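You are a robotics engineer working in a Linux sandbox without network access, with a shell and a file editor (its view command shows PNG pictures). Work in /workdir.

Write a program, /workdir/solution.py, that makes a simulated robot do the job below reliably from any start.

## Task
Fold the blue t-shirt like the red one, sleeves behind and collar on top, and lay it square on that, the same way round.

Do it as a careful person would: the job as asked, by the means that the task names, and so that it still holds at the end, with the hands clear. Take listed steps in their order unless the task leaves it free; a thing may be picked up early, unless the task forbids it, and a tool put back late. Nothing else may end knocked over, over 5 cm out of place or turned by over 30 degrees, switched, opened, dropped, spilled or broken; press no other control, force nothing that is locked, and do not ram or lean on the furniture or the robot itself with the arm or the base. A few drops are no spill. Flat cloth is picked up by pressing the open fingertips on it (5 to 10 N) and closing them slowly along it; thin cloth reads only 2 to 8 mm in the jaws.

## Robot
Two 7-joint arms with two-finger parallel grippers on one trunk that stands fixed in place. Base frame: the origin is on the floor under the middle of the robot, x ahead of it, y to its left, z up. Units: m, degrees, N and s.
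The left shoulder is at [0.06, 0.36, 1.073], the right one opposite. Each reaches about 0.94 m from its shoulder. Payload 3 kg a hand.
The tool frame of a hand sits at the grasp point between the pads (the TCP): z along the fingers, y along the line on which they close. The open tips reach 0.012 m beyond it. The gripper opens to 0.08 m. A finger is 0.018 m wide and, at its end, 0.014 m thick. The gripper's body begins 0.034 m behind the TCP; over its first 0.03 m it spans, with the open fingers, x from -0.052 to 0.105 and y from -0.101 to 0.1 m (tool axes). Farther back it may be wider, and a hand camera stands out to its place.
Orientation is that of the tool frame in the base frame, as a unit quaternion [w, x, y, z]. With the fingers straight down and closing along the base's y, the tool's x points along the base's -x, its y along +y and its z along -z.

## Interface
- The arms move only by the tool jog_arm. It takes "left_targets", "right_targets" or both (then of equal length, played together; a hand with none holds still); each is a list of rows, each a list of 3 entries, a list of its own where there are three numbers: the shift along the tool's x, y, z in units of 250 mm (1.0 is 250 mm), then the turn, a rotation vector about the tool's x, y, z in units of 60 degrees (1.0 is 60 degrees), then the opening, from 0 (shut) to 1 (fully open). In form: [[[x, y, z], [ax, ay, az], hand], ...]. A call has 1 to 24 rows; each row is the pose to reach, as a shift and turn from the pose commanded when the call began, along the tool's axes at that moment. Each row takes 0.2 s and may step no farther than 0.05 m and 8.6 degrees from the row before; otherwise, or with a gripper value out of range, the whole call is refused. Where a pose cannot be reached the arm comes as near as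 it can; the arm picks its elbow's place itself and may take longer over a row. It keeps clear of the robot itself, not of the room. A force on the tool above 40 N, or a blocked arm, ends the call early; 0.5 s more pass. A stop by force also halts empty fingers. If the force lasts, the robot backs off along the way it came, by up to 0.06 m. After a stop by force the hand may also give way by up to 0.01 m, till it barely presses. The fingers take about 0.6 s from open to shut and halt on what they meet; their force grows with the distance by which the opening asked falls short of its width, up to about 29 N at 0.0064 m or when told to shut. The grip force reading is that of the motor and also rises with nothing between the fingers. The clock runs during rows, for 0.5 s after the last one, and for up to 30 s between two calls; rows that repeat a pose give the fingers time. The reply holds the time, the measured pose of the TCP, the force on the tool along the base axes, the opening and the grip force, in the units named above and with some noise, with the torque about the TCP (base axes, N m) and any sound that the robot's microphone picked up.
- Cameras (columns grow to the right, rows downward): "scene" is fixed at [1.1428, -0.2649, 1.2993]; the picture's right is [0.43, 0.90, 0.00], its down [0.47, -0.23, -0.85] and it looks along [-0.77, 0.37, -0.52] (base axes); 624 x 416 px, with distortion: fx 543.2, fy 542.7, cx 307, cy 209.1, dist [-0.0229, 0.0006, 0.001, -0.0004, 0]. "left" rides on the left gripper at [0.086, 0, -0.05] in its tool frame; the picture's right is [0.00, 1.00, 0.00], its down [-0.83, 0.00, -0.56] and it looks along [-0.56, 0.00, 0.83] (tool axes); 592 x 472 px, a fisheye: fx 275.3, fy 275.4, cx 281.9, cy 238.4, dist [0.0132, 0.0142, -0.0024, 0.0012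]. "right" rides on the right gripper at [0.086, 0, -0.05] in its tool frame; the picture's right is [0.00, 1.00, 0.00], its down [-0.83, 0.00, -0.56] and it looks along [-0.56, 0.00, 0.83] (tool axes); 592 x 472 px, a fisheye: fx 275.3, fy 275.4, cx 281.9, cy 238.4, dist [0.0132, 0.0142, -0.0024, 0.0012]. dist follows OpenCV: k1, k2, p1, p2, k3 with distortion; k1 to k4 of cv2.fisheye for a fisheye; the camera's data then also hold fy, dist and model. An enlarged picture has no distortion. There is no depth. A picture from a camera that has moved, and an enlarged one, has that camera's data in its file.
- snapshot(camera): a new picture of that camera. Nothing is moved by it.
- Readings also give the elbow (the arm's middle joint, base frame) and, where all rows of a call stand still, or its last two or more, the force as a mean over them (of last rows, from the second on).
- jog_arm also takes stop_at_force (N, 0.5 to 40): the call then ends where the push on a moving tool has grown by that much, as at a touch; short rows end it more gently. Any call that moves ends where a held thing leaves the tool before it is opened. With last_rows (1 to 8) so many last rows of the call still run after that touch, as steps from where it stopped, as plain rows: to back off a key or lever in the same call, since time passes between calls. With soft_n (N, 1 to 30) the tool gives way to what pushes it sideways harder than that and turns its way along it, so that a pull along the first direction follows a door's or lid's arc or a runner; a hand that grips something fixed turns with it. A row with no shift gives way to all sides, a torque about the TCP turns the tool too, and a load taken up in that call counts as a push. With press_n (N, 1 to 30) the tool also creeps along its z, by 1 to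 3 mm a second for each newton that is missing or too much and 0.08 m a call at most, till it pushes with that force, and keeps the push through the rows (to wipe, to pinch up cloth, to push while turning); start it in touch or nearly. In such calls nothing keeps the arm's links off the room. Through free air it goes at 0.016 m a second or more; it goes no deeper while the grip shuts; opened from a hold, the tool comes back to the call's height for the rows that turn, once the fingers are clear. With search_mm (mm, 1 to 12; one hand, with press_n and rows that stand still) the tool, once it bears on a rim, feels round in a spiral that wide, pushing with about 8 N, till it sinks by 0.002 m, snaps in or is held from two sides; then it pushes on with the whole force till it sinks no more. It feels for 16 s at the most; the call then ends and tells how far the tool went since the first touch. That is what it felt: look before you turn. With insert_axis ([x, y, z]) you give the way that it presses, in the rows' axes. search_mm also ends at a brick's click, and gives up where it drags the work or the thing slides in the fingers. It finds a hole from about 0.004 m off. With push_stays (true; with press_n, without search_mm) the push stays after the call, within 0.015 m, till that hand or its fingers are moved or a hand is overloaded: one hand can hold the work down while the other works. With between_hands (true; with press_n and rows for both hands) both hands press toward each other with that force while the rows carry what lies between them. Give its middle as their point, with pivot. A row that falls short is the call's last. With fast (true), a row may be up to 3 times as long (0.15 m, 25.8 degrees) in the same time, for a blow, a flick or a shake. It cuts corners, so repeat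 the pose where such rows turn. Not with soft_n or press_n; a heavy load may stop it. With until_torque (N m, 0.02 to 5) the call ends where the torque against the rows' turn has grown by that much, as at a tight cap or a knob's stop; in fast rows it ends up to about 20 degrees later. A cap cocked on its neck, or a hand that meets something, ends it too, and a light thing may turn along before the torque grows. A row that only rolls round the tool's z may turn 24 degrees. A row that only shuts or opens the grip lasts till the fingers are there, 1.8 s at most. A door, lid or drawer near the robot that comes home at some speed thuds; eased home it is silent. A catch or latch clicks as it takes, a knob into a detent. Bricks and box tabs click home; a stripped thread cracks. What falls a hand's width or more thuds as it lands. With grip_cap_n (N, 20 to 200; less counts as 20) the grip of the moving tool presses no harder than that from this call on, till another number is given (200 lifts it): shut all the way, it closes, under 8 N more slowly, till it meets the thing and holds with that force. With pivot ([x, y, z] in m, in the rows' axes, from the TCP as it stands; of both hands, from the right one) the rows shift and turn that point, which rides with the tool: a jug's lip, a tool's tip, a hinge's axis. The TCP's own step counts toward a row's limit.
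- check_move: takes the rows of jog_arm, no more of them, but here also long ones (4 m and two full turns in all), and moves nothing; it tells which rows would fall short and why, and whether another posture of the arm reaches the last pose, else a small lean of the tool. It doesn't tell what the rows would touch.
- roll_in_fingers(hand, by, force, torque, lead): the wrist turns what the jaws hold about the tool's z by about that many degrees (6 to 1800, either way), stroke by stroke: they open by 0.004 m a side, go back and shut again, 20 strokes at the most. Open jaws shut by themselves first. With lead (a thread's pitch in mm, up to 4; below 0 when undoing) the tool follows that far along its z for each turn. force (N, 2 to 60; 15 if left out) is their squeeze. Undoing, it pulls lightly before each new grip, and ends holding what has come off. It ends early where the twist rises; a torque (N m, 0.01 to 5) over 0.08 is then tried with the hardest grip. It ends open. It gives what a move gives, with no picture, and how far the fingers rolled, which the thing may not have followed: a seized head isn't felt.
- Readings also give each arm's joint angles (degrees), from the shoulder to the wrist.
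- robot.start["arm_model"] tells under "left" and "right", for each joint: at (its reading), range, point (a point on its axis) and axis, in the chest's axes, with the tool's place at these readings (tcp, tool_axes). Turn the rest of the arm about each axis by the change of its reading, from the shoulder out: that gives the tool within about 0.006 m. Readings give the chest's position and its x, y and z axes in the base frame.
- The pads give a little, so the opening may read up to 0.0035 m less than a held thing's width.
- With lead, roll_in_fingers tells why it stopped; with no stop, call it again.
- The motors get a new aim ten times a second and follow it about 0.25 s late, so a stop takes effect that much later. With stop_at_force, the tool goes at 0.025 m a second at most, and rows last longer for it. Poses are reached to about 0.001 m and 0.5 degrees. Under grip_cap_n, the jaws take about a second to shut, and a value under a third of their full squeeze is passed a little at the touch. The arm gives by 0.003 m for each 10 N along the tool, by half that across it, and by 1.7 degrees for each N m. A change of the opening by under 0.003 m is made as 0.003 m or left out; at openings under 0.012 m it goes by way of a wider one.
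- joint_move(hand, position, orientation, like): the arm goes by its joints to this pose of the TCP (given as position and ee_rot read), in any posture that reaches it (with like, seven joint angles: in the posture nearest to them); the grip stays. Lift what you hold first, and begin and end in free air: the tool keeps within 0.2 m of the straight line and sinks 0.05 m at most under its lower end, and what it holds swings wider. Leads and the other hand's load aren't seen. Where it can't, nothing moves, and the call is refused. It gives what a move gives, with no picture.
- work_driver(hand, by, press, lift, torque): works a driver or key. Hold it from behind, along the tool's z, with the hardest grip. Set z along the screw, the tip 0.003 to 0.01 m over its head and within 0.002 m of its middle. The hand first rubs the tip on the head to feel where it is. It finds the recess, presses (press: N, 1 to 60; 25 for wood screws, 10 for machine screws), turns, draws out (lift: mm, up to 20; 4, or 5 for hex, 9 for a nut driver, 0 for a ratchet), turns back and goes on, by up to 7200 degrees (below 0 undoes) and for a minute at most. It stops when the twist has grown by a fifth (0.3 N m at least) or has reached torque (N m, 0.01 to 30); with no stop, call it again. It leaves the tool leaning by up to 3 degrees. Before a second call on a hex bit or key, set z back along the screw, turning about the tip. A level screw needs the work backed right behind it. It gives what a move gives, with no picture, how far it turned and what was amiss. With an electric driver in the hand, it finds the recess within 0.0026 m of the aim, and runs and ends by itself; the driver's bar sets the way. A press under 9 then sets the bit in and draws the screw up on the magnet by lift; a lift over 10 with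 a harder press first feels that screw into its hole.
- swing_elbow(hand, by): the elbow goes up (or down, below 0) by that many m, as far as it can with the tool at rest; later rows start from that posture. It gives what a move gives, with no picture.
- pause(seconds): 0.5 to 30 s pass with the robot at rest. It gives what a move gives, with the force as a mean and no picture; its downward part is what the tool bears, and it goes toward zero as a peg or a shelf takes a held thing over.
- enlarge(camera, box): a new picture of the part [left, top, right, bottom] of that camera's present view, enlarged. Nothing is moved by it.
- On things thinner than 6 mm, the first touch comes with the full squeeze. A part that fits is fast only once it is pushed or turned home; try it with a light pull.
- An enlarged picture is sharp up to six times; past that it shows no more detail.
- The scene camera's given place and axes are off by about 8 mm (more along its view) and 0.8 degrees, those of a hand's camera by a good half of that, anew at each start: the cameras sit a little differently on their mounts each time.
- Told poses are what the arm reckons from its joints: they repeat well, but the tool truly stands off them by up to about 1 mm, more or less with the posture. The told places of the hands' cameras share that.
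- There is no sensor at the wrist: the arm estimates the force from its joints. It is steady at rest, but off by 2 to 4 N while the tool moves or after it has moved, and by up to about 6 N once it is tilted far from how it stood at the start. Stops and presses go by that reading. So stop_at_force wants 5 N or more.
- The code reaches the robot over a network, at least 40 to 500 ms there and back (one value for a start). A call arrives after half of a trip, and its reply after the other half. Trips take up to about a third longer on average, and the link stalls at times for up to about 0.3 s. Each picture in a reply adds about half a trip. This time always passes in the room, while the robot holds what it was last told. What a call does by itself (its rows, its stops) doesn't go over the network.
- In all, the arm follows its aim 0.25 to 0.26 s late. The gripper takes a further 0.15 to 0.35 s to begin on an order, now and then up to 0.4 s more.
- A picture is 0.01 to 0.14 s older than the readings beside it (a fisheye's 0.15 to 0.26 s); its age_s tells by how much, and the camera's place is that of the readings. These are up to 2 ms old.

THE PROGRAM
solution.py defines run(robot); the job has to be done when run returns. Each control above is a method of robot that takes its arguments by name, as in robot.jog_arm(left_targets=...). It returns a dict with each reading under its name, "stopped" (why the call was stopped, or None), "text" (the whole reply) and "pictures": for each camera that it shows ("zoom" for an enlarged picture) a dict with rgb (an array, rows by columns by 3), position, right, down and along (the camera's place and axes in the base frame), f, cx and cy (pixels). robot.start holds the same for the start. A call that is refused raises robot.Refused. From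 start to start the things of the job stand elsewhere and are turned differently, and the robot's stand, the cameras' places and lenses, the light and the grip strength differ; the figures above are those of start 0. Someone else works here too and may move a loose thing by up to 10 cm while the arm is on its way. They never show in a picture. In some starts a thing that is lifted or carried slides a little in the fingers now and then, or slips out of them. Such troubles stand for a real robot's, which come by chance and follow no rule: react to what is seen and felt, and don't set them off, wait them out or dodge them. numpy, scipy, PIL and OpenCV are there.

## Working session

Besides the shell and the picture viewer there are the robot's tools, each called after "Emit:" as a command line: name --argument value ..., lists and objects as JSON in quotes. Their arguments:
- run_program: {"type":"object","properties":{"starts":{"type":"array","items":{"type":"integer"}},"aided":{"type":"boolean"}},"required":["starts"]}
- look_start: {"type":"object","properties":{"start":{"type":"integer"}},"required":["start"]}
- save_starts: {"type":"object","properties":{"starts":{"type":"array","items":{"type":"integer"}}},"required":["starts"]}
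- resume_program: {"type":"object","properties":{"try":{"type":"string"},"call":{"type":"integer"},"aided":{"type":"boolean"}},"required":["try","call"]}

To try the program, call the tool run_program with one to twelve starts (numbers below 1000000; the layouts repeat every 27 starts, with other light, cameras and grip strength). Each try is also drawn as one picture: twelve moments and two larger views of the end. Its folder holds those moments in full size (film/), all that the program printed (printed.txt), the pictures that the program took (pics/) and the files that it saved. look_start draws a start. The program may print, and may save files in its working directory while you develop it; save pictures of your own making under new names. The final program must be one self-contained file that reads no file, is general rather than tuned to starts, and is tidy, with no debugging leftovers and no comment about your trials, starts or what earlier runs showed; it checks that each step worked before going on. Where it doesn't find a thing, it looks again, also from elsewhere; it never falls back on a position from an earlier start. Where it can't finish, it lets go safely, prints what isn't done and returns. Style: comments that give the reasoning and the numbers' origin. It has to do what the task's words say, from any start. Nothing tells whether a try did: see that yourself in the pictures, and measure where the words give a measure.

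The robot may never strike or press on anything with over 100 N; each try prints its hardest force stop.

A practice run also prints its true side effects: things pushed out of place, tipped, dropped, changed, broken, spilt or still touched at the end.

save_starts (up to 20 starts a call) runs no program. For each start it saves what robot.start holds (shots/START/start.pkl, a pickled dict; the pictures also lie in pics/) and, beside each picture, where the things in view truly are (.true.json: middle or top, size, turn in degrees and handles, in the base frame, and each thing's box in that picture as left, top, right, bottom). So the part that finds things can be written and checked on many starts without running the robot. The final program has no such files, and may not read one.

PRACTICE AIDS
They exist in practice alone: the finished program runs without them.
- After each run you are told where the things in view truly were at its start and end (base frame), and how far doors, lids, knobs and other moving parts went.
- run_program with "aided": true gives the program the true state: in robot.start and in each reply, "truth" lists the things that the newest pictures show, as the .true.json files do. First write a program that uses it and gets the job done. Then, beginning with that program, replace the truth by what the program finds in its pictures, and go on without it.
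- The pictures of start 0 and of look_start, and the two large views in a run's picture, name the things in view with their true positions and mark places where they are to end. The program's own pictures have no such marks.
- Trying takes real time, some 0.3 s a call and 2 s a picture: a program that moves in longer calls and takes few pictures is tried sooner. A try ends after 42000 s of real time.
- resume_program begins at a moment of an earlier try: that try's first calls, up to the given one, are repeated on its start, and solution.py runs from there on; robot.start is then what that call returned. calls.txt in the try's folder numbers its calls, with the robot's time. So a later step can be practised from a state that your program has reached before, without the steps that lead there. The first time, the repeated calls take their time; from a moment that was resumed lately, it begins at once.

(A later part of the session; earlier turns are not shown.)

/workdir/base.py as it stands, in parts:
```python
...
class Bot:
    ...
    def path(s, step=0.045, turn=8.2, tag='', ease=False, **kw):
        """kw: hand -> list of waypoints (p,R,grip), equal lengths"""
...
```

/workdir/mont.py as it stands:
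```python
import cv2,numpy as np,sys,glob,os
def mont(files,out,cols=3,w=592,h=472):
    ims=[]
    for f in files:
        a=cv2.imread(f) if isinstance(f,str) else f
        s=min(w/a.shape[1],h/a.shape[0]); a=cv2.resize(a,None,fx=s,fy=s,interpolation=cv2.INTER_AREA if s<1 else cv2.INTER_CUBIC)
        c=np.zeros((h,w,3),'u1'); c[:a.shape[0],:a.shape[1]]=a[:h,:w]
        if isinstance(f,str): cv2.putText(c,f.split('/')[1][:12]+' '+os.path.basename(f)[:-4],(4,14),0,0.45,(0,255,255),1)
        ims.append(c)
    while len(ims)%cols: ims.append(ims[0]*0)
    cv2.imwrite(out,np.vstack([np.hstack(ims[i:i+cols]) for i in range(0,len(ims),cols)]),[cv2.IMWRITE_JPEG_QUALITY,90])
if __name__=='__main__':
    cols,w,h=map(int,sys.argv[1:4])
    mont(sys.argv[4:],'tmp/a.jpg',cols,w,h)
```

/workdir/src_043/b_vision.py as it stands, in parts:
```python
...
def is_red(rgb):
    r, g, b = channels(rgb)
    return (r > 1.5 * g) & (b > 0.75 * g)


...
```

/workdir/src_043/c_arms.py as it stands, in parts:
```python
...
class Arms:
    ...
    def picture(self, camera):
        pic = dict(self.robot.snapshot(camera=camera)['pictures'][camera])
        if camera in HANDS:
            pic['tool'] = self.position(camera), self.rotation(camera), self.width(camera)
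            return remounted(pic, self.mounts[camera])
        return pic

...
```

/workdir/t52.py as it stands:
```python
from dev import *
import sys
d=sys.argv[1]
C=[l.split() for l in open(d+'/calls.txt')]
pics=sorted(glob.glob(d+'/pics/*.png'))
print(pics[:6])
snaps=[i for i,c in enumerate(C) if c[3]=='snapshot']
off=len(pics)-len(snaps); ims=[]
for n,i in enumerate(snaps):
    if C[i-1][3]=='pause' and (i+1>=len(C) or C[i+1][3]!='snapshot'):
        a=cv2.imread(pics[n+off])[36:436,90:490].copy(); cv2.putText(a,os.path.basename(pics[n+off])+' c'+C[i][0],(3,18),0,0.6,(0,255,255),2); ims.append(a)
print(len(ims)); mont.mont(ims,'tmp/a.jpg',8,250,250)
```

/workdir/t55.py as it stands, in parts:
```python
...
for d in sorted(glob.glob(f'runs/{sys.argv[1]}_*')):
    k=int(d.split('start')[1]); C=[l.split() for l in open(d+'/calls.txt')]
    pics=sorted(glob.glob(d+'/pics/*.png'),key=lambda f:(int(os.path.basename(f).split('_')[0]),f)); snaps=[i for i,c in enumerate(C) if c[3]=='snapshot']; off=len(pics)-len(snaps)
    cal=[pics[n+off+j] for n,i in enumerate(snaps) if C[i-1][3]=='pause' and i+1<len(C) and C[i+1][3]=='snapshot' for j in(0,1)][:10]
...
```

Emit:
run_program --starts '[871,898,925,847,874,830,869,852,856,837,846,843]'

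```text
start 871: the program ran to its end; ended at 359 s after 170 calls; force stops 0; side effects: none; picture: runs/043_start871/film.png
truly, at the start (base frame, m): blue t-shirt middle [0.717, 0.09, 0.752], its own corners (two of the hem, then the upper outer ends) [[0.67, 0.06, 0.733], [0.72, 0.096, 0.732], [0.758, 0.033, 0.731], [0.658, 0.198, 0.732]], the middle of its top edge [0.758, 0.131, 0.732], 22% lying open; folded red t-shirt middle [0.781, 0.405, 0.761], turned -97.0 degrees; folded white t-shirt middle [0.787, 0.399, 0.74], turned -98.0 degrees
truly, at the end (base frame, m): blue t-shirt middle [0.788, 0.401, 0.784], its own corners (two of the hem, then the upper outer ends) [[0.884, 0.394, 0.774], [0.871, 0.365, 0.773], [0.817, 0.407, 0.773], [0.805, 0.355, 0.782]], the middle of its top edge [0.891, 0.359, 0.774], 27% lying open; folded red t-shirt middle [0.793, 0.398, 0.761], turned -108.0 degrees; folded white t-shirt middle [0.8, 0.397, 0.74], turned -108.0 degrees
The parcel is off by 0.017 at its edges, 0.003 in size and 0.011 at the collar; it sticks out by 0.004 and fills 90% of its rectangle.
The blue shirt lies folded on the red one.

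start 898: the program ran to its end; ended at 383 s after 169 calls; force stops 1, the hardest at 40 N; side effects: none; picture: runs/043_start898/film.png
truly, at the start (base frame, m): blue t-shirt middle [0.717, 0.09, 0.752], its own corners (two of the hem, then the upper outer ends) [[0.67, 0.06, 0.733], [0.72, 0.097, 0.732], [0.758, 0.034, 0.731], [0.658, 0.198, 0.732]], the middle of its top edge [0.758, 0.131, 0.732], 22% lying open; folded red t-shirt middle [0.781, 0.405, 0.761], turned -97.0 degrees; folded white t-shirt middle [0.787, 0.399, 0.74], turned -98.0 degrees
truly, at the end (base frame, m): blue t-shirt middle [0.764, 0.41, 0.785], its own corners (two of the hem, then the upper outer ends) [[0.853, 0.427, 0.773], [0.852, 0.373, 0.773], [0.793, 0.422, 0.773], [0.786, 0.365, 0.793]], the middle of its top edge [0.876, 0.406, 0.773], 29% lying open; folded red t-shirt middle [0.768, 0.412, 0.761], turned -94.0 degrees; folded white t-shirt middle [0.776, 0.408, 0.74], turned -94.0 degrees
The parcel is off by 0.020 at its edges, 0.012 in size and 0.006 at the collar; it sticks out by 0.004 and fills 89% of its rectangle.
The blue shirt lies folded on the red one.

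start 925: the program ran to its end; ended at 378 s after 170 calls; force stops 0; side effects: none; picture: runs/043_start925/film.png
truly, at the start (base frame, m): blue t-shirt middle [0.717, 0.09, 0.752], its own corners (two of the hem, then the upper outer ends) [[0.67, 0.06, 0.733], [0.72, 0.097, 0.732], [0.758, 0.034, 0.731], [0.658, 0.198, 0.732]], the middle of its top edge [0.758, 0.131, 0.732], 22% lying open; folded red t-shirt middle [0.781, 0.405, 0.761], turned -97.0 degrees; folded white t-shirt middle [0.787, 0.399, 0.74], turned -98.0 degrees
truly, at the end (base frame, m): blue t-shirt middle [0.772, 0.402, 0.785], its own corners (two of the hem, then the upper outer ends) [[0.87, 0.404, 0.773], [0.864, 0.365, 0.773], [0.805, 0.414, 0.772], [0.777, 0.356, 0.787]], the middle of its top edge [0.882, 0.388, 0.773], 27% lying open; folded red t-shirt middle [0.772, 0.406, 0.761], turned -101.0 degrees; folded white t-shirt middle [0.779, 0.399, 0.74], turned -102.0 degrees
The parcel is off by 0.019 at its edges, 0.005 in size and 0.006 at the collar; it sticks out by 0.003 and fills 91% of its rectangle.
The blue shirt lies folded on the red one.

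start 847: the program ran to its end; ended at 283 s after 139 calls; force stops 0; side effects: none; picture: runs/043_start847/film.png
truly, at the start (base frame, m): blue t-shirt middle [0.634, -0.008, 0.752], its own corners (two of the hem, then the upper outer ends) [[0.609, -0.058, 0.733], [0.634, -0.001, 0.732], [0.698, -0.036, 0.731], [0.528, 0.054, 0.732]], the middle of its top edge [0.648, 0.048, 0.732], 22% lying open; folded red t-shirt middle [0.473, 0.329, 0.761], turned -49.0 degrees; folded white t-shirt middle [0.479, 0.331, 0.74], turned -50.0 degrees
truly, at the end (base frame, m): blue t-shirt middle [0.463, 0.323, 0.786], its own corners (two of the hem, then the upper outer ends) [[0.516, 0.364, 0.773], [0.557, 0.366, 0.775], [0.458, 0.378, 0.783], [0.483, 0.317, 0.772]], the middle of its top edge [0.544, 0.407, 0.773], 28% lying open; folded red t-shirt middle [0.473, 0.329, 0.761], turned -49.0 degrees; folded white t-shirt middle [0.48, 0.331, 0.74], turned -50.0 degrees
The parcel is off by 0.014 at its edges, 0.014 in size and 0.009 at the collar; it sticks out by 0.004 and fills 89% of its rectangle.
The blue shirt lies folded on the red one.

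start 874: the program ran to its end; ended at 268 s after 141 calls; force stops 0; side effects: none; picture: runs/043_start874/film.png
truly, at the start (base frame, m): blue t-shirt middle [0.634, -0.008, 0.752], its own corners (two of the hem, then the upper outer ends) [[0.609, -0.058, 0.733], [0.634, -0.001, 0.732], [0.698, -0.036, 0.731], [0.528, 0.054, 0.732]], the middle of its top edge [0.648, 0.048, 0.732], 22% lying open; folded red t-shirt middle [0.473, 0.329, 0.761], turned -49.0 degrees; folded white t-shirt middle [0.479, 0.331, 0.74], turned -50.0 degrees
truly, at the end (base frame, m): blue t-shirt middle [0.459, 0.325, 0.784], its own corners (two of the hem, then the upper outer ends) [[0.507, 0.364, 0.773], [0.561, 0.371, 0.773], [0.465, 0.377, 0.793], [0.478, 0.314, 0.773]], the middle of its top edge [0.54, 0.406, 0.773], 29% lying open; folded red t-shirt middle [0.473, 0.329, 0.761], turned -49.0 degrees; folded white t-shirt middle [0.479, 0.331, 0.74], turned -50.0 degrees
The parcel is off by 0.015 at its edges, 0.014 in size and 0.002 at the collar; it sticks out by 0.004 and fills 88% of its rectangle.
The blue shirt lies folded on the red one.

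start 830: the program ran to its end; ended at 266 s after 152 calls; force stops 0; side effects: none; picture: runs/043_start830/film.png
truly, at the start (base frame, m): blue t-shirt middle [0.658, 0.077, 0.752], its own corners (two of the hem, then the upper outer ends) [[0.619, 0.037, 0.733], [0.66, 0.083, 0.732], [0.71, 0.03, 0.731], [0.577, 0.169, 0.732]], the middle of its top edge [0.689, 0.125, 0.732], 22% lying open; folded red t-shirt middle [0.516, 0.403, 0.761], turned -54.0 degrees; folded white t-shirt middle [0.525, 0.403, 0.74], turned -55.0 degrees
truly, at the end (base frame, m): blue t-shirt middle [0.509, 0.394, 0.786], its own corners (two of the hem, then the upper outer ends) [[0.562, 0.435, 0.773], [0.608, 0.433, 0.773], [0.518, 0.44, 0.784], [0.523, 0.391, 0.772]], the middle of its top edge [0.594, 0.472, 0.773], 27% lying open; folded red t-shirt middle [0.516, 0.403, 0.761], turned -54.0 degrees; folded white t-shirt middle [0.525, 0.403, 0.74], turned -55.0 degrees
The parcel is off by 0.015 at its edges, 0.005 in size and 0.010 at the collar; it sticks out by 0.006 and fills 90% of its rectangle.
The blue shirt lies folded on the red one.

start 869: the program ran to its end; ended at 263 s after 149 calls; force stops 0; side effects: none; picture: runs/043_start869/film.png
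truly, at the start (base frame, m): blue t-shirt middle [0.446, -0.419, 0.752], its own corners (two of the hem, then the upper outer ends) [[0.39, -0.421, 0.733], [0.452, -0.415, 0.732], [0.452, -0.489, 0.731], [0.45, -0.296, 0.732]], the middle of its top edge [0.502, -0.404, 0.732], 22% lying open; folded red t-shirt middle [0.445, -0.12, 0.761], turned -99.0 degrees; folded white t-shirt middle [0.451, -0.127, 0.74], turned -100.0 degrees
truly, at the end (base frame, m): blue t-shirt middle [0.436, -0.116, 0.785], its own corners (two of the hem, then the upper outer ends) [[0.53, -0.105, 0.773], [0.522, -0.13, 0.773], [0.46, -0.118, 0.772], [0.464, -0.137, 0.792]], the middle of its top edge [0.546, -0.129, 0.773], 27% lying open; folded red t-shirt middle [0.444, -0.12, 0.761], turned -99.0 degrees; folded white t-shirt middle [0.451, -0.127, 0.74], turned -100.0 degrees
The parcel is off by 0.007 at its edges, 0.004 in size and 0.002 at the collar; it sticks out by 0.002 and fills 93% of its rectangle.
The blue shirt lies folded on the red one.

start 852: the program ran to its end; ended at 297 s after 142 calls; force stops 0; side effects: none; picture: runs/043_start852/film.png
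truly, at the start (base frame, m): blue t-shirt middle [0.479, -0.429, 0.752], its own corners (two of the hem, then the upper outer ends) [[0.428, -0.45, 0.733], [0.484, -0.423, 0.732], [0.51, -0.492, 0.731], [0.44, -0.312, 0.732]], the middle of its top edge [0.527, -0.396, 0.732], 22% lying open; folded red t-shirt middle [0.494, -0.092, 0.761], turned -93.0 degrees; folded white t-shirt middle [0.501, -0.094, 0.74], turned -94.0 degrees
truly, at the end (base frame, m): blue t-shirt middle [0.487, -0.091, 0.785], its own corners (two of the hem, then the upper outer ends) [[0.591, -0.065, 0.773], [0.572, -0.088, 0.773], [0.5, -0.076, 0.773], [0.512, -0.136, 0.784]], the middle of its top edge [0.598, -0.095, 0.774], 27% lying open; folded red t-shirt middle [0.494, -0.092, 0.761], turned -93.0 degrees; folded white t-shirt middle [0.501, -0.094, 0.74], turned -94.0 degrees
The parcel is off by 0.011 at its edges, 0.001 in size and 0.002 at the collar; it sticks out by 0.002 and fills 92% of its rectangle.
The blue shirt lies folded on the red one.

start 856: the program ran to its end; ended at 283 s after 141 calls; force stops 0; side effects: none; picture: runs/043_start856/film.png
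truly, at the start (base frame, m): blue t-shirt middle [0.421, -0.431, 0.752], its own corners (two of the hem, then the upper outer ends) [[0.367, -0.444, 0.733], [0.426, -0.426, 0.732], [0.44, -0.499, 0.731], [0.401, -0.31, 0.732]], the middle of its top edge [0.473, -0.406, 0.732], 22% lying open; folded red t-shirt middle [0.542, -0.147, 0.761], turned -82.0 degrees; folded white t-shirt middle [0.55, -0.139, 0.74], turned -83.0 degrees
truly, at the end (base frame, m): blue t-shirt middle [0.529, -0.148, 0.786], its own corners (two of the hem, then the upper outer ends) [[0.633, -0.108, 0.773], [0.606, -0.119, 0.773], [0.534, -0.139, 0.773], [0.563, -0.182, 0.784]], the middle of its top edge [0.64, -0.142, 0.775], 25% lying open; folded red t-shirt middle [0.541, -0.147, 0.761], turned -82.0 degrees; folded white t-shirt middle [0.55, -0.14, 0.74], turned -83.0 degrees
The parcel is off by 0.011 at its edges, 0.010 in size and 0.013 at the collar; it sticks out by 0.002 and fills 90% of its rectangle.
The blue shirt lies folded on the red one.

start 837: the program ran to its end; ended at 253 s after 135 calls; force stops 0; side effects: none; picture: runs/043_start837/film.png
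truly, at the start (base frame, m): blue t-shirt middle [0.666, -0.018, 0.752], its own corners (two of the hem, then the upper outer ends) [[0.659, -0.073, 0.733], [0.663, -0.012, 0.732], [0.736, -0.023, 0.731], [0.545, 0.006, 0.732]], the middle of its top edge [0.661, 0.039, 0.732], 22% lying open; folded red t-shirt middle [0.528, 0.227, 0.761], turned -61.0 degrees; folded white t-shirt middle [0.534, 0.229, 0.74], turned -62.0 degrees
truly, at the end (base frame, m): blue t-shirt middle [0.524, 0.225, 0.784], its own corners (two of the hem, then the upper outer ends) [[0.59, 0.293, 0.773], [0.617, 0.252, 0.773], [0.535, 0.253, 0.773], [0.565, 0.196, 0.782]], the middle of its top edge [0.621, 0.282, 0.773], 28% lying open; folded red t-shirt middle [0.528, 0.227, 0.761], turned -61.0 degrees; folded white t-shirt middle [0.533, 0.229, 0.74], turned -62.0 degrees
The parcel is off by 0.010 at its edges, 0.003 in size and 0.003 at the collar; it sticks out by 0.002 and fills 94% of its rectangle.
The blue shirt lies folded on the red one.

start 846: the program ran to its end; ended at 300 s after 171 calls; force stops 0; side effects: none; picture: runs/043_start846/film.png
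truly, at the start (base frame, m): blue t-shirt middle [0.592, -0.077, 0.752], its own corners (two of the hem, then the upper outer ends) [[0.56, -0.122, 0.733], [0.593, -0.07, 0.732], [0.651, -0.115, 0.731], [0.497, 0.001, 0.732]], the middle of its top edge [0.615, -0.024, 0.732], 22% lying open; folded red t-shirt middle [0.409, 0.202, 0.761], turned -34.0 degrees; folded white t-shirt middle [0.409, 0.213, 0.74], turned -35.0 degrees
truly, at the end (base frame, m): blue t-shirt middle [0.406, 0.199, 0.786], its own corners (two of the hem, then the upper outer ends) [[0.44, 0.281, 0.773], [0.442, 0.271, 0.773], [0.411, 0.221, 0.773], [0.456, 0.192, 0.788]], the middle of its top edge [0.468, 0.294, 0.773], 26% lying open; folded red t-shirt middle [0.409, 0.202, 0.761], turned -34.0 degrees; folded white t-shirt middle [0.409, 0.213, 0.74], turned -35.0 degrees
truly, parts that move: lotto drum crank turns from 0 (shut) to 360 (open) degrees: -0 at the start, -0 to -0 on the way, -0 at the end
The parcel is off by 0.013 at its edges, 0.011 in size and 0.007 at the collar; it sticks out by 0.007 and fills 92% of its rectangle.
The blue shirt lies folded on the red one.

start 843: the program ran to its end; ended at 258 s after 140 calls; force stops 0; side effects: none; picture: runs/043_start843/film.png
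truly, at the start (base frame, m): blue t-shirt middle [0.699, -0.142, 0.752], its own corners (two of the hem, then the upper outer ends) [[0.68, -0.194, 0.733], [0.697, -0.135, 0.732], [0.766, -0.161, 0.731], [0.585, -0.093, 0.731]], the middle of its top edge [0.705, -0.084, 0.732], 22% lying open; folded red t-shirt middle [0.498, 0.1, 0.761], turned -65.0 degrees; folded white t-shirt middle [0.501, 0.103, 0.74], turned -67.0 degrees
truly, at the end (base frame, m): blue t-shirt middle [0.483, 0.091, 0.785], its own corners (two of the hem, then the upper outer ends) [[0.547, 0.145, 0.774], [0.552, 0.094, 0.785], [0.494, 0.112, 0.773], [0.54, 0.07, 0.788]], the middle of its top edge [0.594, 0.14, 0.773], 29% lying open; folded red t-shirt middle [0.498, 0.1, 0.761], turned -65.0 degrees; folded white t-shirt middle [0.501, 0.103, 0.74], turned -66.0 degrees
The parcel is off by 0.018 at its edges, 0.021 in size and 0.006 at the collar; it sticks out by 0.004 and fills 90% of its rectangle.
The blue shirt lies folded on the red one.
```

```bash
cd /workdir && cp solution.py good_043.py && python3 t55.py 043 871,0.793,0.398,-108 898,0.768,0.412,-94 925,0.772,0.406,-101
```

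```text
830 20 edges [-9.  2. -3. -8.] size [  6. -10.] neck 8 axis 2.9 fold 9.5 fill 0.91
837 0 edges [ 6. -1.  2. -2.] size [-4. -1.] neck 0 axis 1.5 fold 1.2 fill 0.94
843 6 edges [-19.   3.  -1.  -1.] size [18. -4.] neck -5 axis -0.8 fold -5.2 fill 0.91
846 9 edges [-1. 13.  4. -1.] size [  5. -14.] neck 0 axis 2.0 fold -2.6 fill 0.92
847 10 edges [-17.   4.  -1.   2.] size [16. -2.] neck 13 axis 4.9 fold 7.6 fill 0.91
852 15 edges [ 4.  3. -0.  1.] size [-4. -2.] neck 2 axis 2.8 fold -1.4 fill 0.91
856 19 edges [-8. 10. -4. -3.] size [  4. -13.] neck -9 axis -1.8 fold -3.6 fill 0.9
869 5 edges [-0.  9. -2. -1.] size [ -2. -10.] neck 2 axis 2.3 fold -0.8 fill 0.93
871 7 edges [-2.  5. -3. -3.] size [-1. -8.] neck -9 axis -0.5 fold -5.4 fill 0.91
874 10 edges [-11.   4.  -3.  13.] size [8. 9.] neck 11 axis 5.8 fold 7.2 fill 0.89
898 7 edges [ 1. -6.  2. -0.] size [1. 6.] neck 4 axis 3.7 fold -0.0 fill 0.9
925 7 edges [ 9. -5.  8. -5.] size [-1.  0.] neck 1 axis 6.0 fold 5.4 fill 0.91
```

View /workdir/tmp/a.jpg

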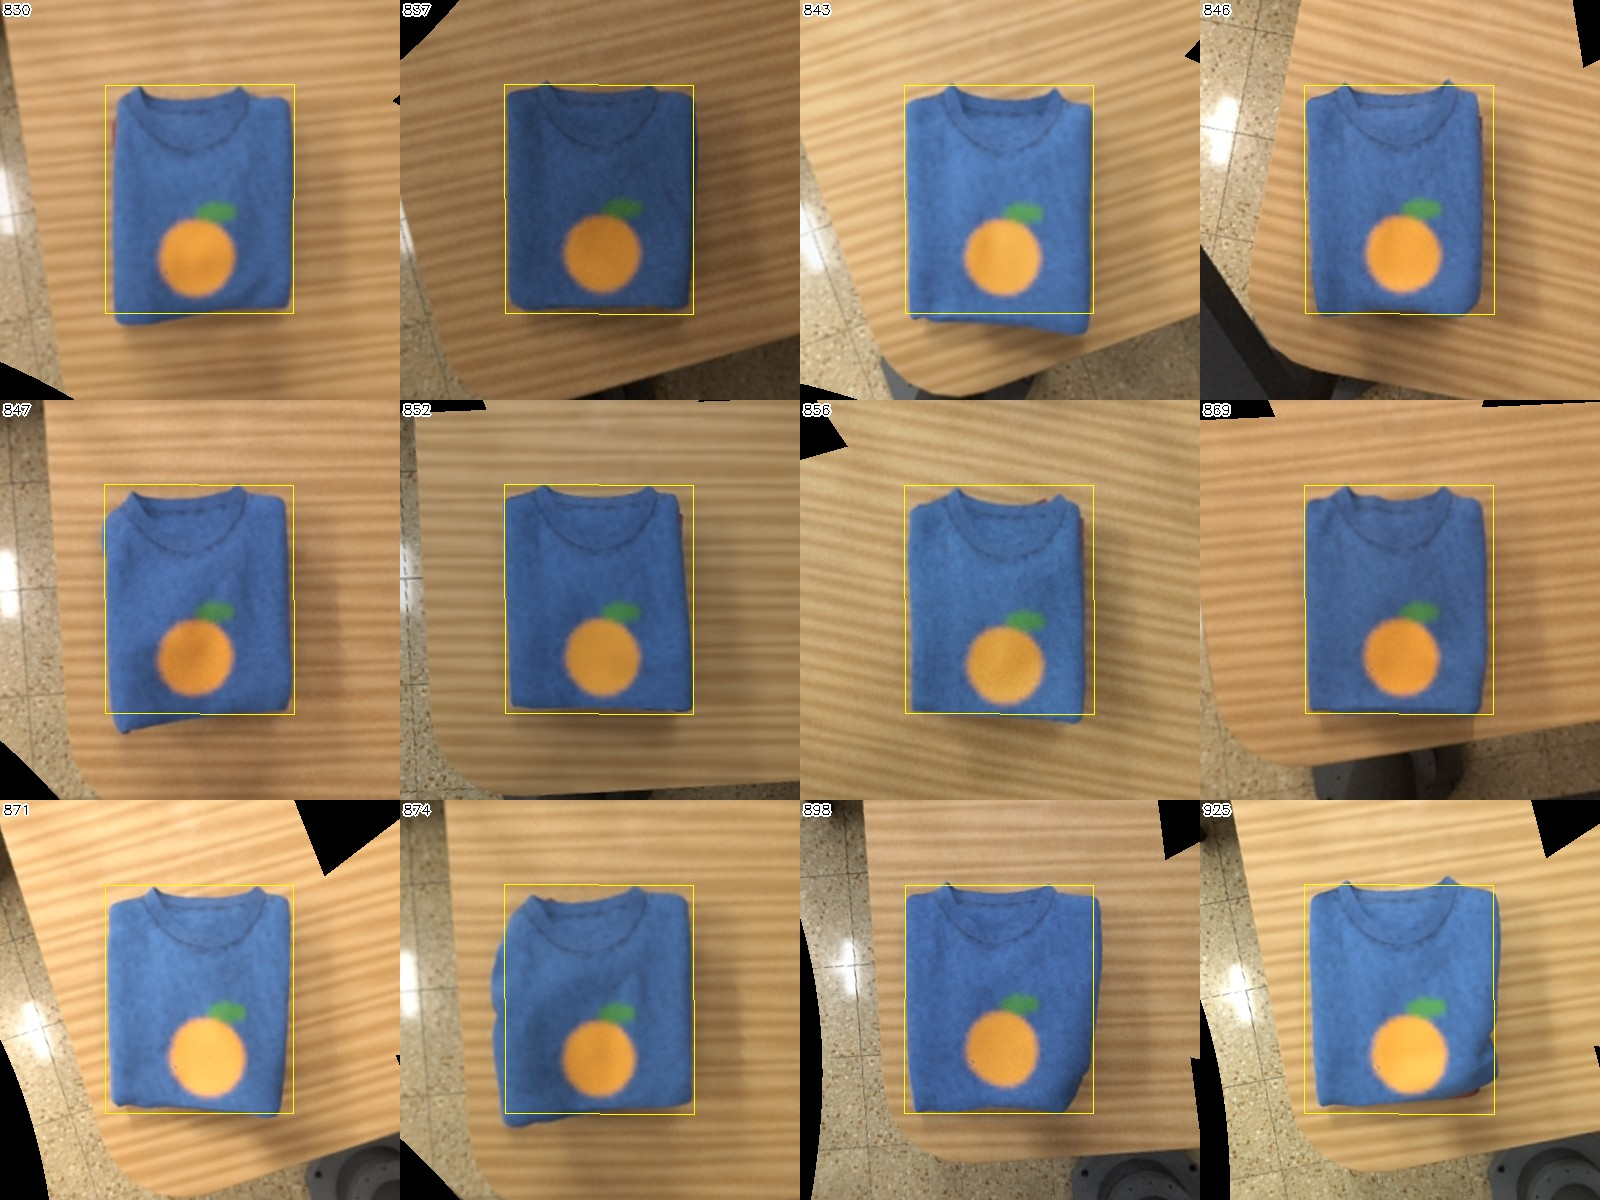

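Emit:
run_program --starts '[838,839,840,841,845,850,851,853,860,861,862,863]'

```text
start 838: the program ran to its end; ended at 306 s after 147 calls; force stops 0; side effects: none; picture: runs/044_start838/film.png
truly, at the start (base frame, m): blue t-shirt middle [0.62, -0.026, 0.752], its own corners (two of the hem, then the upper outer ends) [[0.602, -0.079, 0.733], [0.619, -0.019, 0.732], [0.687, -0.046, 0.731], [0.507, 0.022, 0.732]], the middle of its top edge [0.627, 0.031, 0.732], 22% lying open; folded red t-shirt middle [0.416, 0.213, 0.761], turned -52.0 degrees; folded white t-shirt middle [0.425, 0.214, 0.74], turned -53.0 degrees
truly, at the end (base frame, m): blue t-shirt middle [0.411, 0.204, 0.785], its own corners (two of the hem, then the upper outer ends) [[0.467, 0.269, 0.773], [0.502, 0.242, 0.773], [0.418, 0.232, 0.773], [0.457, 0.202, 0.783]], the middle of its top edge [0.499, 0.277, 0.773], 27% lying open; folded red t-shirt middle [0.416, 0.213, 0.761], turned -52.0 degrees; folded white t-shirt middle [0.425, 0.214, 0.74], turned -53.0 degrees
The parcel is off by 0.009 at its edges, 0.003 in size and 0.002 at the collar; it sticks out by 0.006 and fills 92% of its rectangle.
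The blue shirt lies folded on the red one.

start 839: the program ran to its end; ended at 251 s after 135 calls; force stops 0; side effects: none; picture: runs/044_start839/film.png
truly, at the start (base frame, m): blue t-shirt middle [0.701, -0.114, 0.752], its own corners (two of the hem, then the upper outer ends) [[0.672, -0.162, 0.733], [0.701, -0.107, 0.732], [0.763, -0.147, 0.731], [0.6, -0.044, 0.732]], the middle of its top edge [0.719, -0.059, 0.732], 22% lying open; folded red t-shirt middle [0.499, 0.156, 0.761], turned -53.0 degrees; folded white t-shirt middle [0.508, 0.156, 0.74], turned -54.0 degrees
truly, at the end (base frame, m): blue t-shirt middle [0.493, 0.156, 0.785], its own corners (two of the hem, then the upper outer ends) [[0.551, 0.235, 0.773], [0.56, 0.209, 0.773], [0.516, 0.172, 0.774], [0.545, 0.134, 0.784]], the middle of its top edge [0.584, 0.228, 0.773], 26% lying open; folded red t-shirt middle [0.499, 0.156, 0.761], turned -53.0 degrees; folded white t-shirt middle [0.508, 0.156, 0.74], turned -54.0 degrees
The parcel is off by 0.010 at its edges, 0.008 in size and 0.003 at the collar; it sticks out by 0.003 and fills 93% of its rectangle.
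The blue shirt lies folded on the red one.

start 840: the program ran to its end; ended at 288 s after 136 calls; force stops 0; side effects: none; picture: runs/044_start840/film.png
truly, at the start (base frame, m): blue t-shirt middle [0.634, -0.046, 0.752], its own corners (two of the hem, then the upper outer ends) [[0.633, -0.102, 0.733], [0.631, -0.04, 0.732], [0.704, -0.044, 0.731], [0.512, -0.035, 0.732]], the middle of its top edge [0.623, 0.011, 0.732], 22% lying open; folded red t-shirt middle [0.5, 0.188, 0.761], turned -58.0 degrees; folded white t-shirt middle [0.507, 0.189, 0.74], turned -59.0 degrees
truly, at the end (base frame, m): blue t-shirt middle [0.494, 0.181, 0.785], its own corners (two of the hem, then the upper outer ends) [[0.552, 0.244, 0.773], [0.568, 0.212, 0.773], [0.502, 0.217, 0.773], [0.54, 0.156, 0.783]], the middle of its top edge [0.592, 0.251, 0.773], 29% lying open; folded red t-shirt middle [0.5, 0.188, 0.761], turned -58.0 degrees; folded white t-shirt middle [0.507, 0.189, 0.74], turned -59.0 degrees
The parcel is off by 0.007 at its edges, 0.013 in size and 0.004 at the collar; it sticks out by 0.005 and fills 92% of its rectangle.
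The blue shirt lies folded on the red one.

start 841: the program ran to its end; ended at 273 s after 144 calls; force stops 0; side effects: none; picture: runs/044_start841/film.png
truly, at the start (base frame, m): blue t-shirt middle [0.556, 0.009, 0.752], its own corners (two of the hem, then the upper outer ends) [[0.535, -0.042, 0.733], [0.555, 0.016, 0.732], [0.622, -0.014, 0.731], [0.445, 0.063, 0.732]], the middle of its top edge [0.565, 0.066, 0.732], 22% lying open; folded red t-shirt middle [0.47, 0.283, 0.761], turned -15.0 degrees; folded white t-shirt middle [0.473, 0.286, 0.74], turned -16.0 degrees
truly, at the end (base frame, m): blue t-shirt middle [0.468, 0.276, 0.784], its own corners (two of the hem, then the upper outer ends) [[0.474, 0.364, 0.773], [0.506, 0.355, 0.773], [0.465, 0.308, 0.773], [0.52, 0.295, 0.784]], the middle of its top edge [0.495, 0.389, 0.773], 28% lying open; folded red t-shirt middle [0.47, 0.283, 0.761], turned -15.0 degrees; folded white t-shirt middle [0.473, 0.286, 0.74], turned -16.0 degrees
The parcel is off by 0.005 at its edges, 0.004 in size and 0.002 at the collar; it sticks out by 0.002 and fills 95% of its rectangle.
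The blue shirt lies folded on the red one.

start 845: the program ran to its end; ended at 252 s after 139 calls; force stops 0; side effects: none; picture: runs/044_start845/film.png
truly, at the start (base frame, m): blue t-shirt middle [0.661, 0.014, 0.752], its own corners (two of the hem, then the upper outer ends) [[0.662, -0.041, 0.733], [0.657, 0.021, 0.732], [0.73, 0.02, 0.731], [0.538, 0.02, 0.732]], the middle of its top edge [0.647, 0.071, 0.732], 22% lying open; folded red t-shirt middle [0.512, 0.266, 0.761], turned -65.0 degrees; folded white t-shirt middle [0.516, 0.269, 0.74], turned -66.0 degrees
truly, at the end (base frame, m): blue t-shirt middle [0.505, 0.263, 0.786], its own corners (two of the hem, then the upper outer ends) [[0.578, 0.317, 0.773], [0.584, 0.302, 0.773], [0.536, 0.279, 0.772], [0.54, 0.235, 0.787]], the middle of its top edge [0.604, 0.31, 0.773], 26% lying open; folded red t-shirt middle [0.512, 0.266, 0.761], turned -65.0 degrees; folded white t-shirt middle [0.516, 0.269, 0.74], turned -66.0 degrees
The parcel is off by 0.014 at its edges, 0.013 in size and 0.004 at the collar; it sticks out by 0.001 and fills 93% of its rectangle.
The blue shirt lies folded on the red one.

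start 850: the program ran to its end; ended at 262 s after 140 calls; force stops 0; side effects: none; picture: runs/044_start850/film.png
truly, at the start (base frame, m): blue t-shirt middle [0.683, 0.032, 0.752], its own corners (two of the hem, then the upper outer ends) [[0.669, -0.021, 0.733], [0.681, 0.039, 0.732], [0.752, 0.019, 0.731], [0.566, 0.071, 0.732]], the middle of its top edge [0.685, 0.09, 0.732], 22% lying open; folded red t-shirt middle [0.468, 0.246, 0.761], turned -36.0 degrees; folded white t-shirt middle [0.468, 0.257, 0.74], turned -37.0 degrees
truly, at the end (base frame, m): blue t-shirt middle [0.464, 0.241, 0.785], its own corners (two of the hem, then the upper outer ends) [[0.499, 0.32, 0.774], [0.513, 0.307, 0.773], [0.475, 0.255, 0.773], [0.518, 0.241, 0.786]], the middle of its top edge [0.538, 0.334, 0.773], 28% lying open; folded red t-shirt middle [0.468, 0.246, 0.761], turned -36.0 degrees; folded white t-shirt middle [0.468, 0.257, 0.74], turned -37.0 degrees
The parcel is off by 0.010 at its edges, 0.008 in size and 0.008 at the collar; it sticks out by 0.006 and fills 92% of its rectangle.
The blue shirt lies folded on the red one.

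start 851: the program ran to its end; ended at 329 s after 147 calls; force stops 0; side effects: none; picture: runs/044_start851/film.png
truly, at the start (base frame, m): blue t-shirt middle [0.673, -0.081, 0.752], its own corners (two of the hem, then the upper outer ends) [[0.66, -0.135, 0.733], [0.67, -0.074, 0.732], [0.742, -0.093, 0.731], [0.554, -0.047, 0.732]], the middle of its top edge [0.672, -0.023, 0.732], 22% lying open; folded red t-shirt middle [0.442, 0.159, 0.761], turned -20.0 degrees; folded white t-shirt middle [0.446, 0.163, 0.74], turned -22.0 degrees
truly, at the end (base frame, m): blue t-shirt middle [0.44, 0.152, 0.785], its own corners (two of the hem, then the upper outer ends) [[0.451, 0.251, 0.78], [0.472, 0.227, 0.773], [0.44, 0.174, 0.773], [0.493, 0.169, 0.786]], the middle of its top edge [0.482, 0.256, 0.773], 27% lying open; folded red t-shirt middle [0.442, 0.159, 0.761], turned -20.0 degrees; folded white t-shirt middle [0.445, 0.163, 0.74], turned -21.0 degrees
truly, parts that move: lotto drum crank turns from 0 (shut) to 360 (open) degrees: -0 at the start, -0 to -0 on the way, -0 at the end
The parcel is off by 0.010 at its edges, 0.004 in size and 0.007 at the collar; it sticks out by 0.002 and fills 92% of its rectangle.
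The blue shirt lies folded on the red one.

start 853: the program ran to its end; ended at 262 s after 141 calls; force stops 0; side effects: none; picture: runs/044_start853/film.png
truly, at the start (base frame, m): blue t-shirt middle [0.645, -0.087, 0.752], its own corners (two of the hem, then the upper outer ends) [[0.615, -0.134, 0.733], [0.645, -0.08, 0.732], [0.706, -0.121, 0.731], [0.546, -0.014, 0.731]], the middle of its top edge [0.664, -0.033, 0.732], 22% lying open; folded red t-shirt middle [0.496, 0.188, 0.761], turned -42.0 degrees; folded white t-shirt middle [0.501, 0.197, 0.74], turned -43.0 degrees
truly, at the end (base frame, m): blue t-shirt middle [0.491, 0.181, 0.785], its own corners (two of the hem, then the upper outer ends) [[0.534, 0.264, 0.773], [0.552, 0.225, 0.773], [0.493, 0.207, 0.773], [0.546, 0.179, 0.789]], the middle of its top edge [0.564, 0.27, 0.773], 28% lying open; folded red t-shirt middle [0.496, 0.188, 0.761], turned -42.0 degrees; folded white t-shirt middle [0.5, 0.197, 0.74], turned -43.0 degrees
The parcel is off by 0.004 at its edges, 0.004 in size and 0.001 at the collar; it sticks out by 0.004 and fills 94% of its rectangle.
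The blue shirt lies folded on the red one.

start 860: the program ran to its end; ended at 285 s after 147 calls; force stops 0; side effects: none; picture: runs/044_start860/film.png
truly, at the start (base frame, m): blue t-shirt middle [0.623, -0.079, 0.752], its own corners (two of the hem, then the upper outer ends) [[0.605, -0.131, 0.733], [0.622, -0.072, 0.732], [0.691, -0.097, 0.731], [0.509, -0.032, 0.732]], the middle of its top edge [0.629, -0.021, 0.732], 22% lying open; folded red t-shirt middle [0.443, 0.183, 0.761], turned -31.0 degrees; folded white t-shirt middle [0.443, 0.194, 0.74], turned -32.0 degrees
truly, at the end (base frame, m): blue t-shirt middle [0.439, 0.175, 0.784], its own corners (two of the hem, then the upper outer ends) [[0.466, 0.274, 0.773], [0.499, 0.243, 0.777], [0.437, 0.2, 0.772], [0.493, 0.175, 0.782]], the middle of its top edge [0.496, 0.271, 0.775], 28% lying open; folded red t-shirt middle [0.443, 0.183, 0.761], turned -31.0 degrees; folded white t-shirt middle [0.443, 0.194, 0.74], turned -32.0 degrees
The parcel is off by 0.006 at its edges, 0.002 in size and 0.003 at the collar; it sticks out by 0.001 and fills 94% of its rectangle.
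The blue shirt lies folded on the red one.

start 861: the program ran to its end; ended at 255 s after 145 calls; force stops 0; side effects: none; picture: runs/044_start861/film.png
truly, at the start (base frame, m): blue t-shirt middle [0.647, 0.007, 0.752], its own corners (two of the hem, then the upper outer ends) [[0.62, -0.042, 0.733], [0.647, 0.014, 0.732], [0.71, -0.023, 0.731], [0.543, 0.073, 0.732]], the middle of its top edge [0.662, 0.063, 0.732], 22% lying open; folded red t-shirt middle [0.517, 0.221, 0.761], turned -41.0 degrees; folded white t-shirt middle [0.52, 0.23, 0.74], turned -42.0 degrees
truly, at the end (base frame, m): blue t-shirt middle [0.511, 0.209, 0.785], its own corners (two of the hem, then the upper outer ends) [[0.545, 0.282, 0.776], [0.57, 0.242, 0.785], [0.51, 0.24, 0.773], [0.543, 0.212, 0.794]], the middle of its top edge [0.587, 0.305, 0.773], 29% lying open; folded red t-shirt middle [0.516, 0.221, 0.761], turned -41.0 degrees; folded white t-shirt middle [0.52, 0.23, 0.74], turned -42.0 degrees
The parcel is off by 0.012 at its edges, 0.021 in size and 0.002 at the collar; it sticks out by 0.008 and fills 90% of its rectangle.
The blue shirt lies folded on the red one.

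start 862: the program ran to its end; ended at 266 s after 140 calls; force stops 0; side effects: none; picture: runs/044_start862/film.png
truly, at the start (base frame, m): blue t-shirt middle [0.713, 0.083, 0.752], its own corners (two of the hem, then the upper outer ends) [[0.692, 0.032, 0.733], [0.712, 0.091, 0.732], [0.779, 0.06, 0.731], [0.603, 0.138, 0.732]], the middle of its top edge [0.723, 0.14, 0.732], 22% lying open; folded red t-shirt middle [0.503, 0.29, 0.761], turned -58.0 degrees; folded white t-shirt middle [0.51, 0.291, 0.74], turned -59.0 degrees
truly, at the end (base frame, m): blue t-shirt middle [0.5, 0.289, 0.786], its own corners (two of the hem, then the upper outer ends) [[0.567, 0.351, 0.773], [0.57, 0.339, 0.773], [0.527, 0.3, 0.773], [0.546, 0.267, 0.788]], the middle of its top edge [0.599, 0.345, 0.773], 26% lying open; folded red t-shirt middle [0.503, 0.29, 0.761], turned -59.0 degrees; folded white t-shirt middle [0.51, 0.291, 0.74], turned -59.0 degrees
The parcel is off by 0.015 at its edges, 0.008 in size and 0.004 at the collar; it sticks out by 0.006 and fills 91% of its rectangle.
The blue shirt lies folded on the red one.

start 863: the program ran to its end; ended at 2421 s after 1223 calls; force stops 1, the hardest at 40 N; side effects: none; picture: runs/044_start863/film.png
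truly, at the start (base frame, m): blue t-shirt middle [0.649, -0.069, 0.752], its own corners (two of the hem, then the upper outer ends) [[0.64, -0.123, 0.733], [0.647, -0.062, 0.732], [0.719, -0.076, 0.731], [0.53, -0.041, 0.732]], the middle of its top edge [0.646, -0.011, 0.732], 22% lying open; folded red t-shirt middle [0.491, 0.155, 0.761], turned -41.0 degrees; folded white t-shirt middle [0.495, 0.164, 0.74], turned -42.0 degrees
truly, at the end (base frame, m): blue t-shirt middle [0.632, -0.163, 0.723], its own corners (two of the hem, then the upper outer ends) [[0.646, -0.364, 0.625], [0.422, -0.154, 0.625], [0.539, 0.058, 0.776], [0.875, -0.253, 0.75]], the middle of its top edge [0.649, -0.148, 0.747], 57% lying open
truly, parts that move: lotto drum crank turns from 0 (shut) to 360 (open) degrees: -0 at the start, -0 to -0 on the way, -0 at the end
The parcel is off by 0.028 at its edges, 0.011 in size and 0.005 at the collar; it sticks out by 0.005 and fills 91% of its rectangle.
Mishap in the step "check": the parcel is not neat.
Mishap in the step "halve": the spread shirt does not lie flat.
Mishap in the step "halve": the spread shirt does not lie flat.
Mishap in the step "halve": the spread shirt does not lie flat.
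Mishap in the step "halve": the spread shirt does not lie flat.
Mishap in the step "halve": the spread shirt does not lie flat.
Mishap in the step "halve": the spread shirt shows its back.
Mishap in the step "halve": the spread shirt shows its back.
Mishap in the step "halve": the spread shirt shows its back.
Mishap in the step "halve": the spread shirt shows its back.
Mishap in the step "halve": the spread shirt does not lie flat.
Mishap in the step "halve": the spread shirt shows its back.
Not done: the blue shirt does not lie neatly folded on the red one.
```

```bash
cd /workdir && python3 t52.py runs/044_start863
```

```text
['runs/044_start863/pics/000_left.png', 'runs/044_start863/pics/000_right.png', 'runs/044_start863/pics/000_scene.png', 'runs/044_start863/pics/001_scene.png', 'runs/044_start863/pics/002_left.png', 'runs/044_start863/pics/003_right.png']
40
```

View /workdir/tmp/a.jpg

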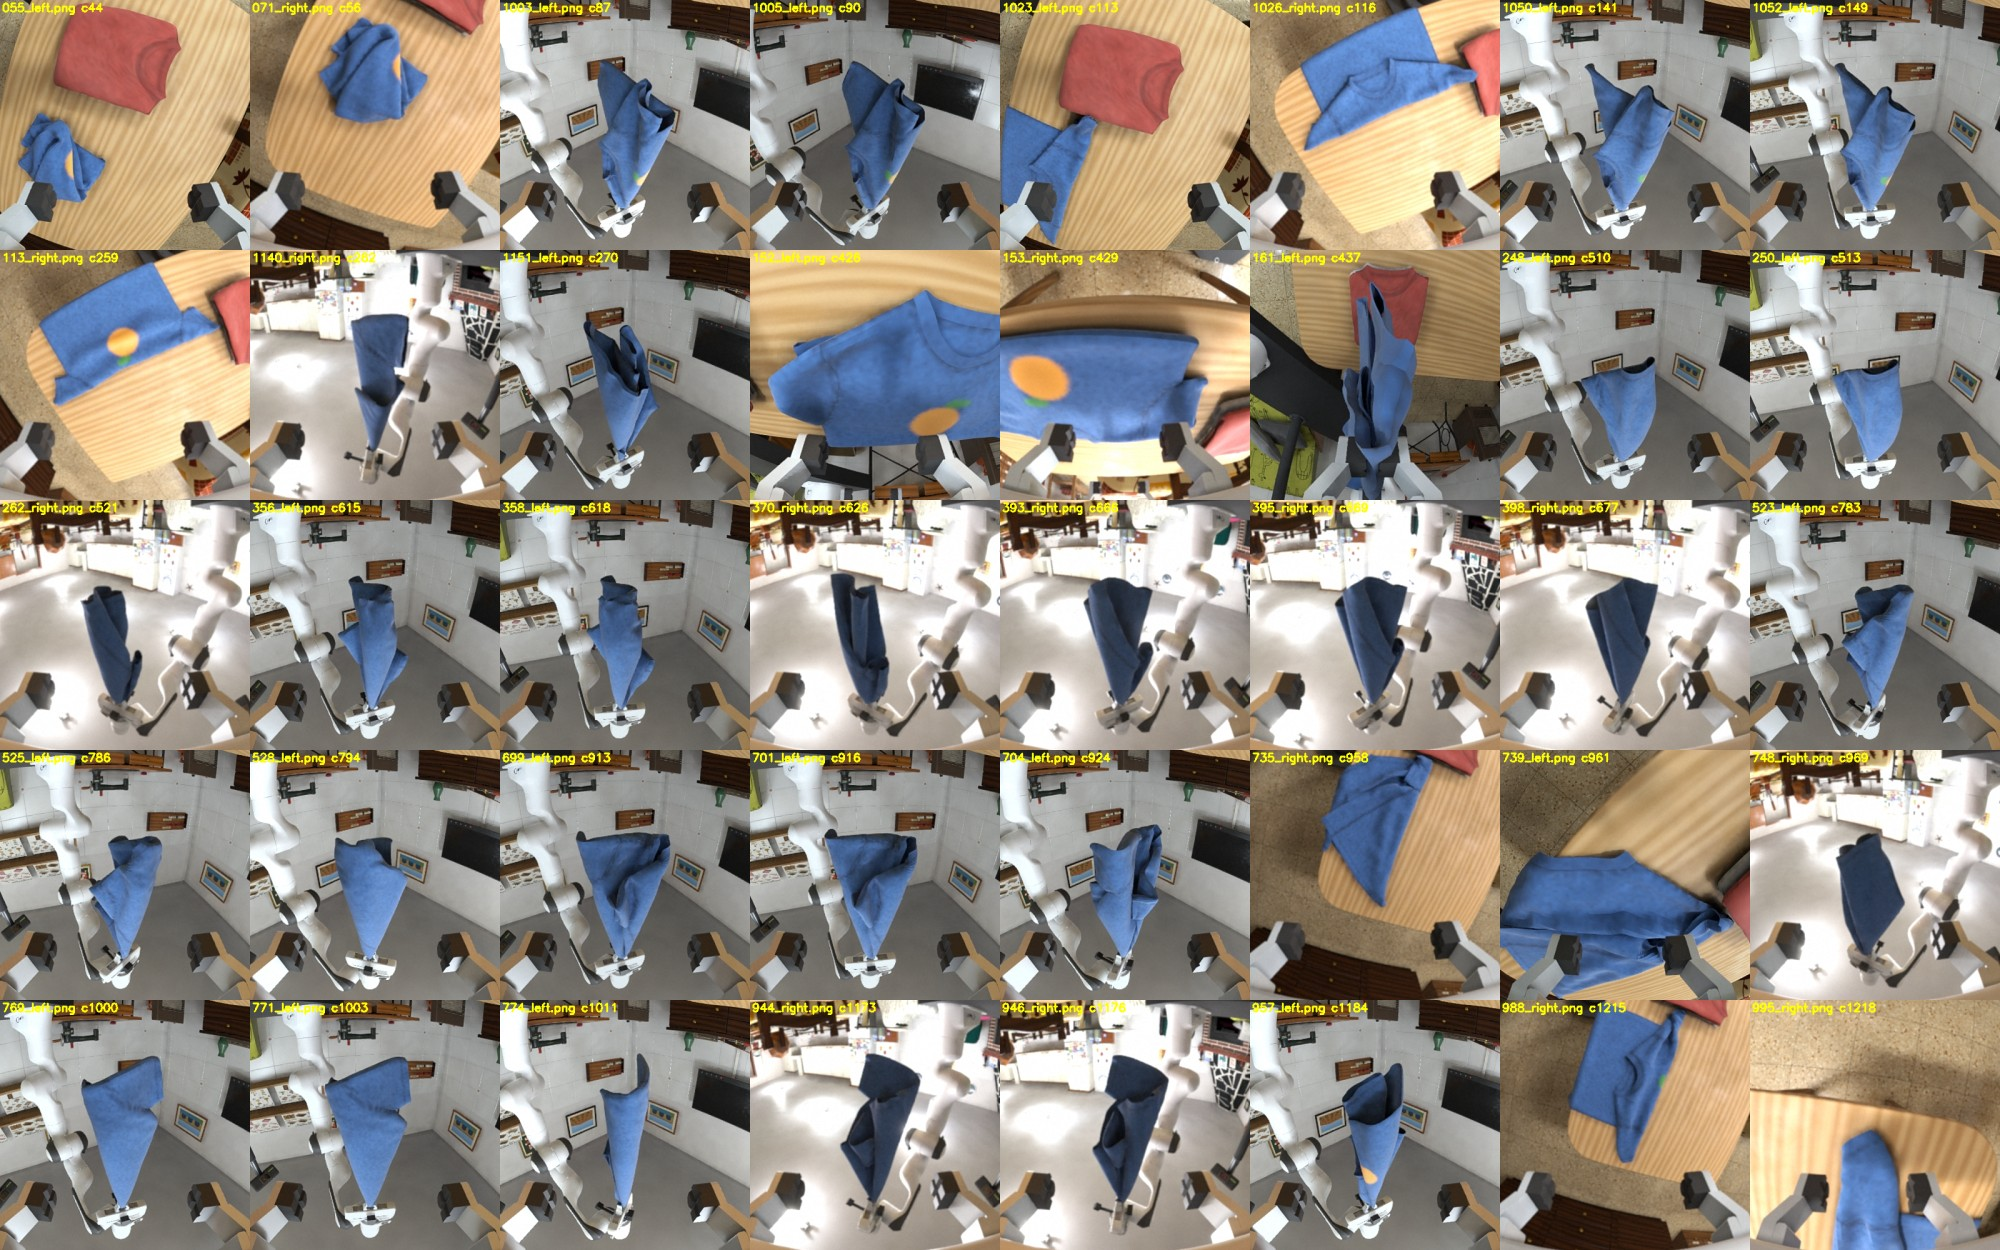

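```bash
cd /workdir && cat > t52.py <<'EOF'
from dev import *
import sys
d=sys.argv[1]
C=[l.split() for l in open(d+'/calls.txt')]
pics=sorted(glob.glob(d+'/pics/*.png'),key=lambda f:(int(os.path.basename(f).split('_')[0]),f))
snaps=[i for i,c in enumerate(C) if c[3]=='snapshot']
off=len(pics)-len(snaps); ims=[]
for n,i in enumerate(snaps):
    if C[i-1][3]=='pause' and (i+1>=len(C) or C[i+1][3]!='snapshot'):
        a=cv2.imread(pics[n+off])[0:400,90:490].copy()
        if F.is_red(a[100:250,130:270,::-1]).mean()>0.5: continue
        cv2.putText(a,os.path.basename(pics[n+off])+' c'+C[i][0],(3,390),0,0.7,(0,255,255),2); ims.append(a)
print(len(ims)); mont.mont(ims,'tmp/a.jpg',7,280,280)
EOF
python3 t52.py runs/044_start863
```

```text
26
```

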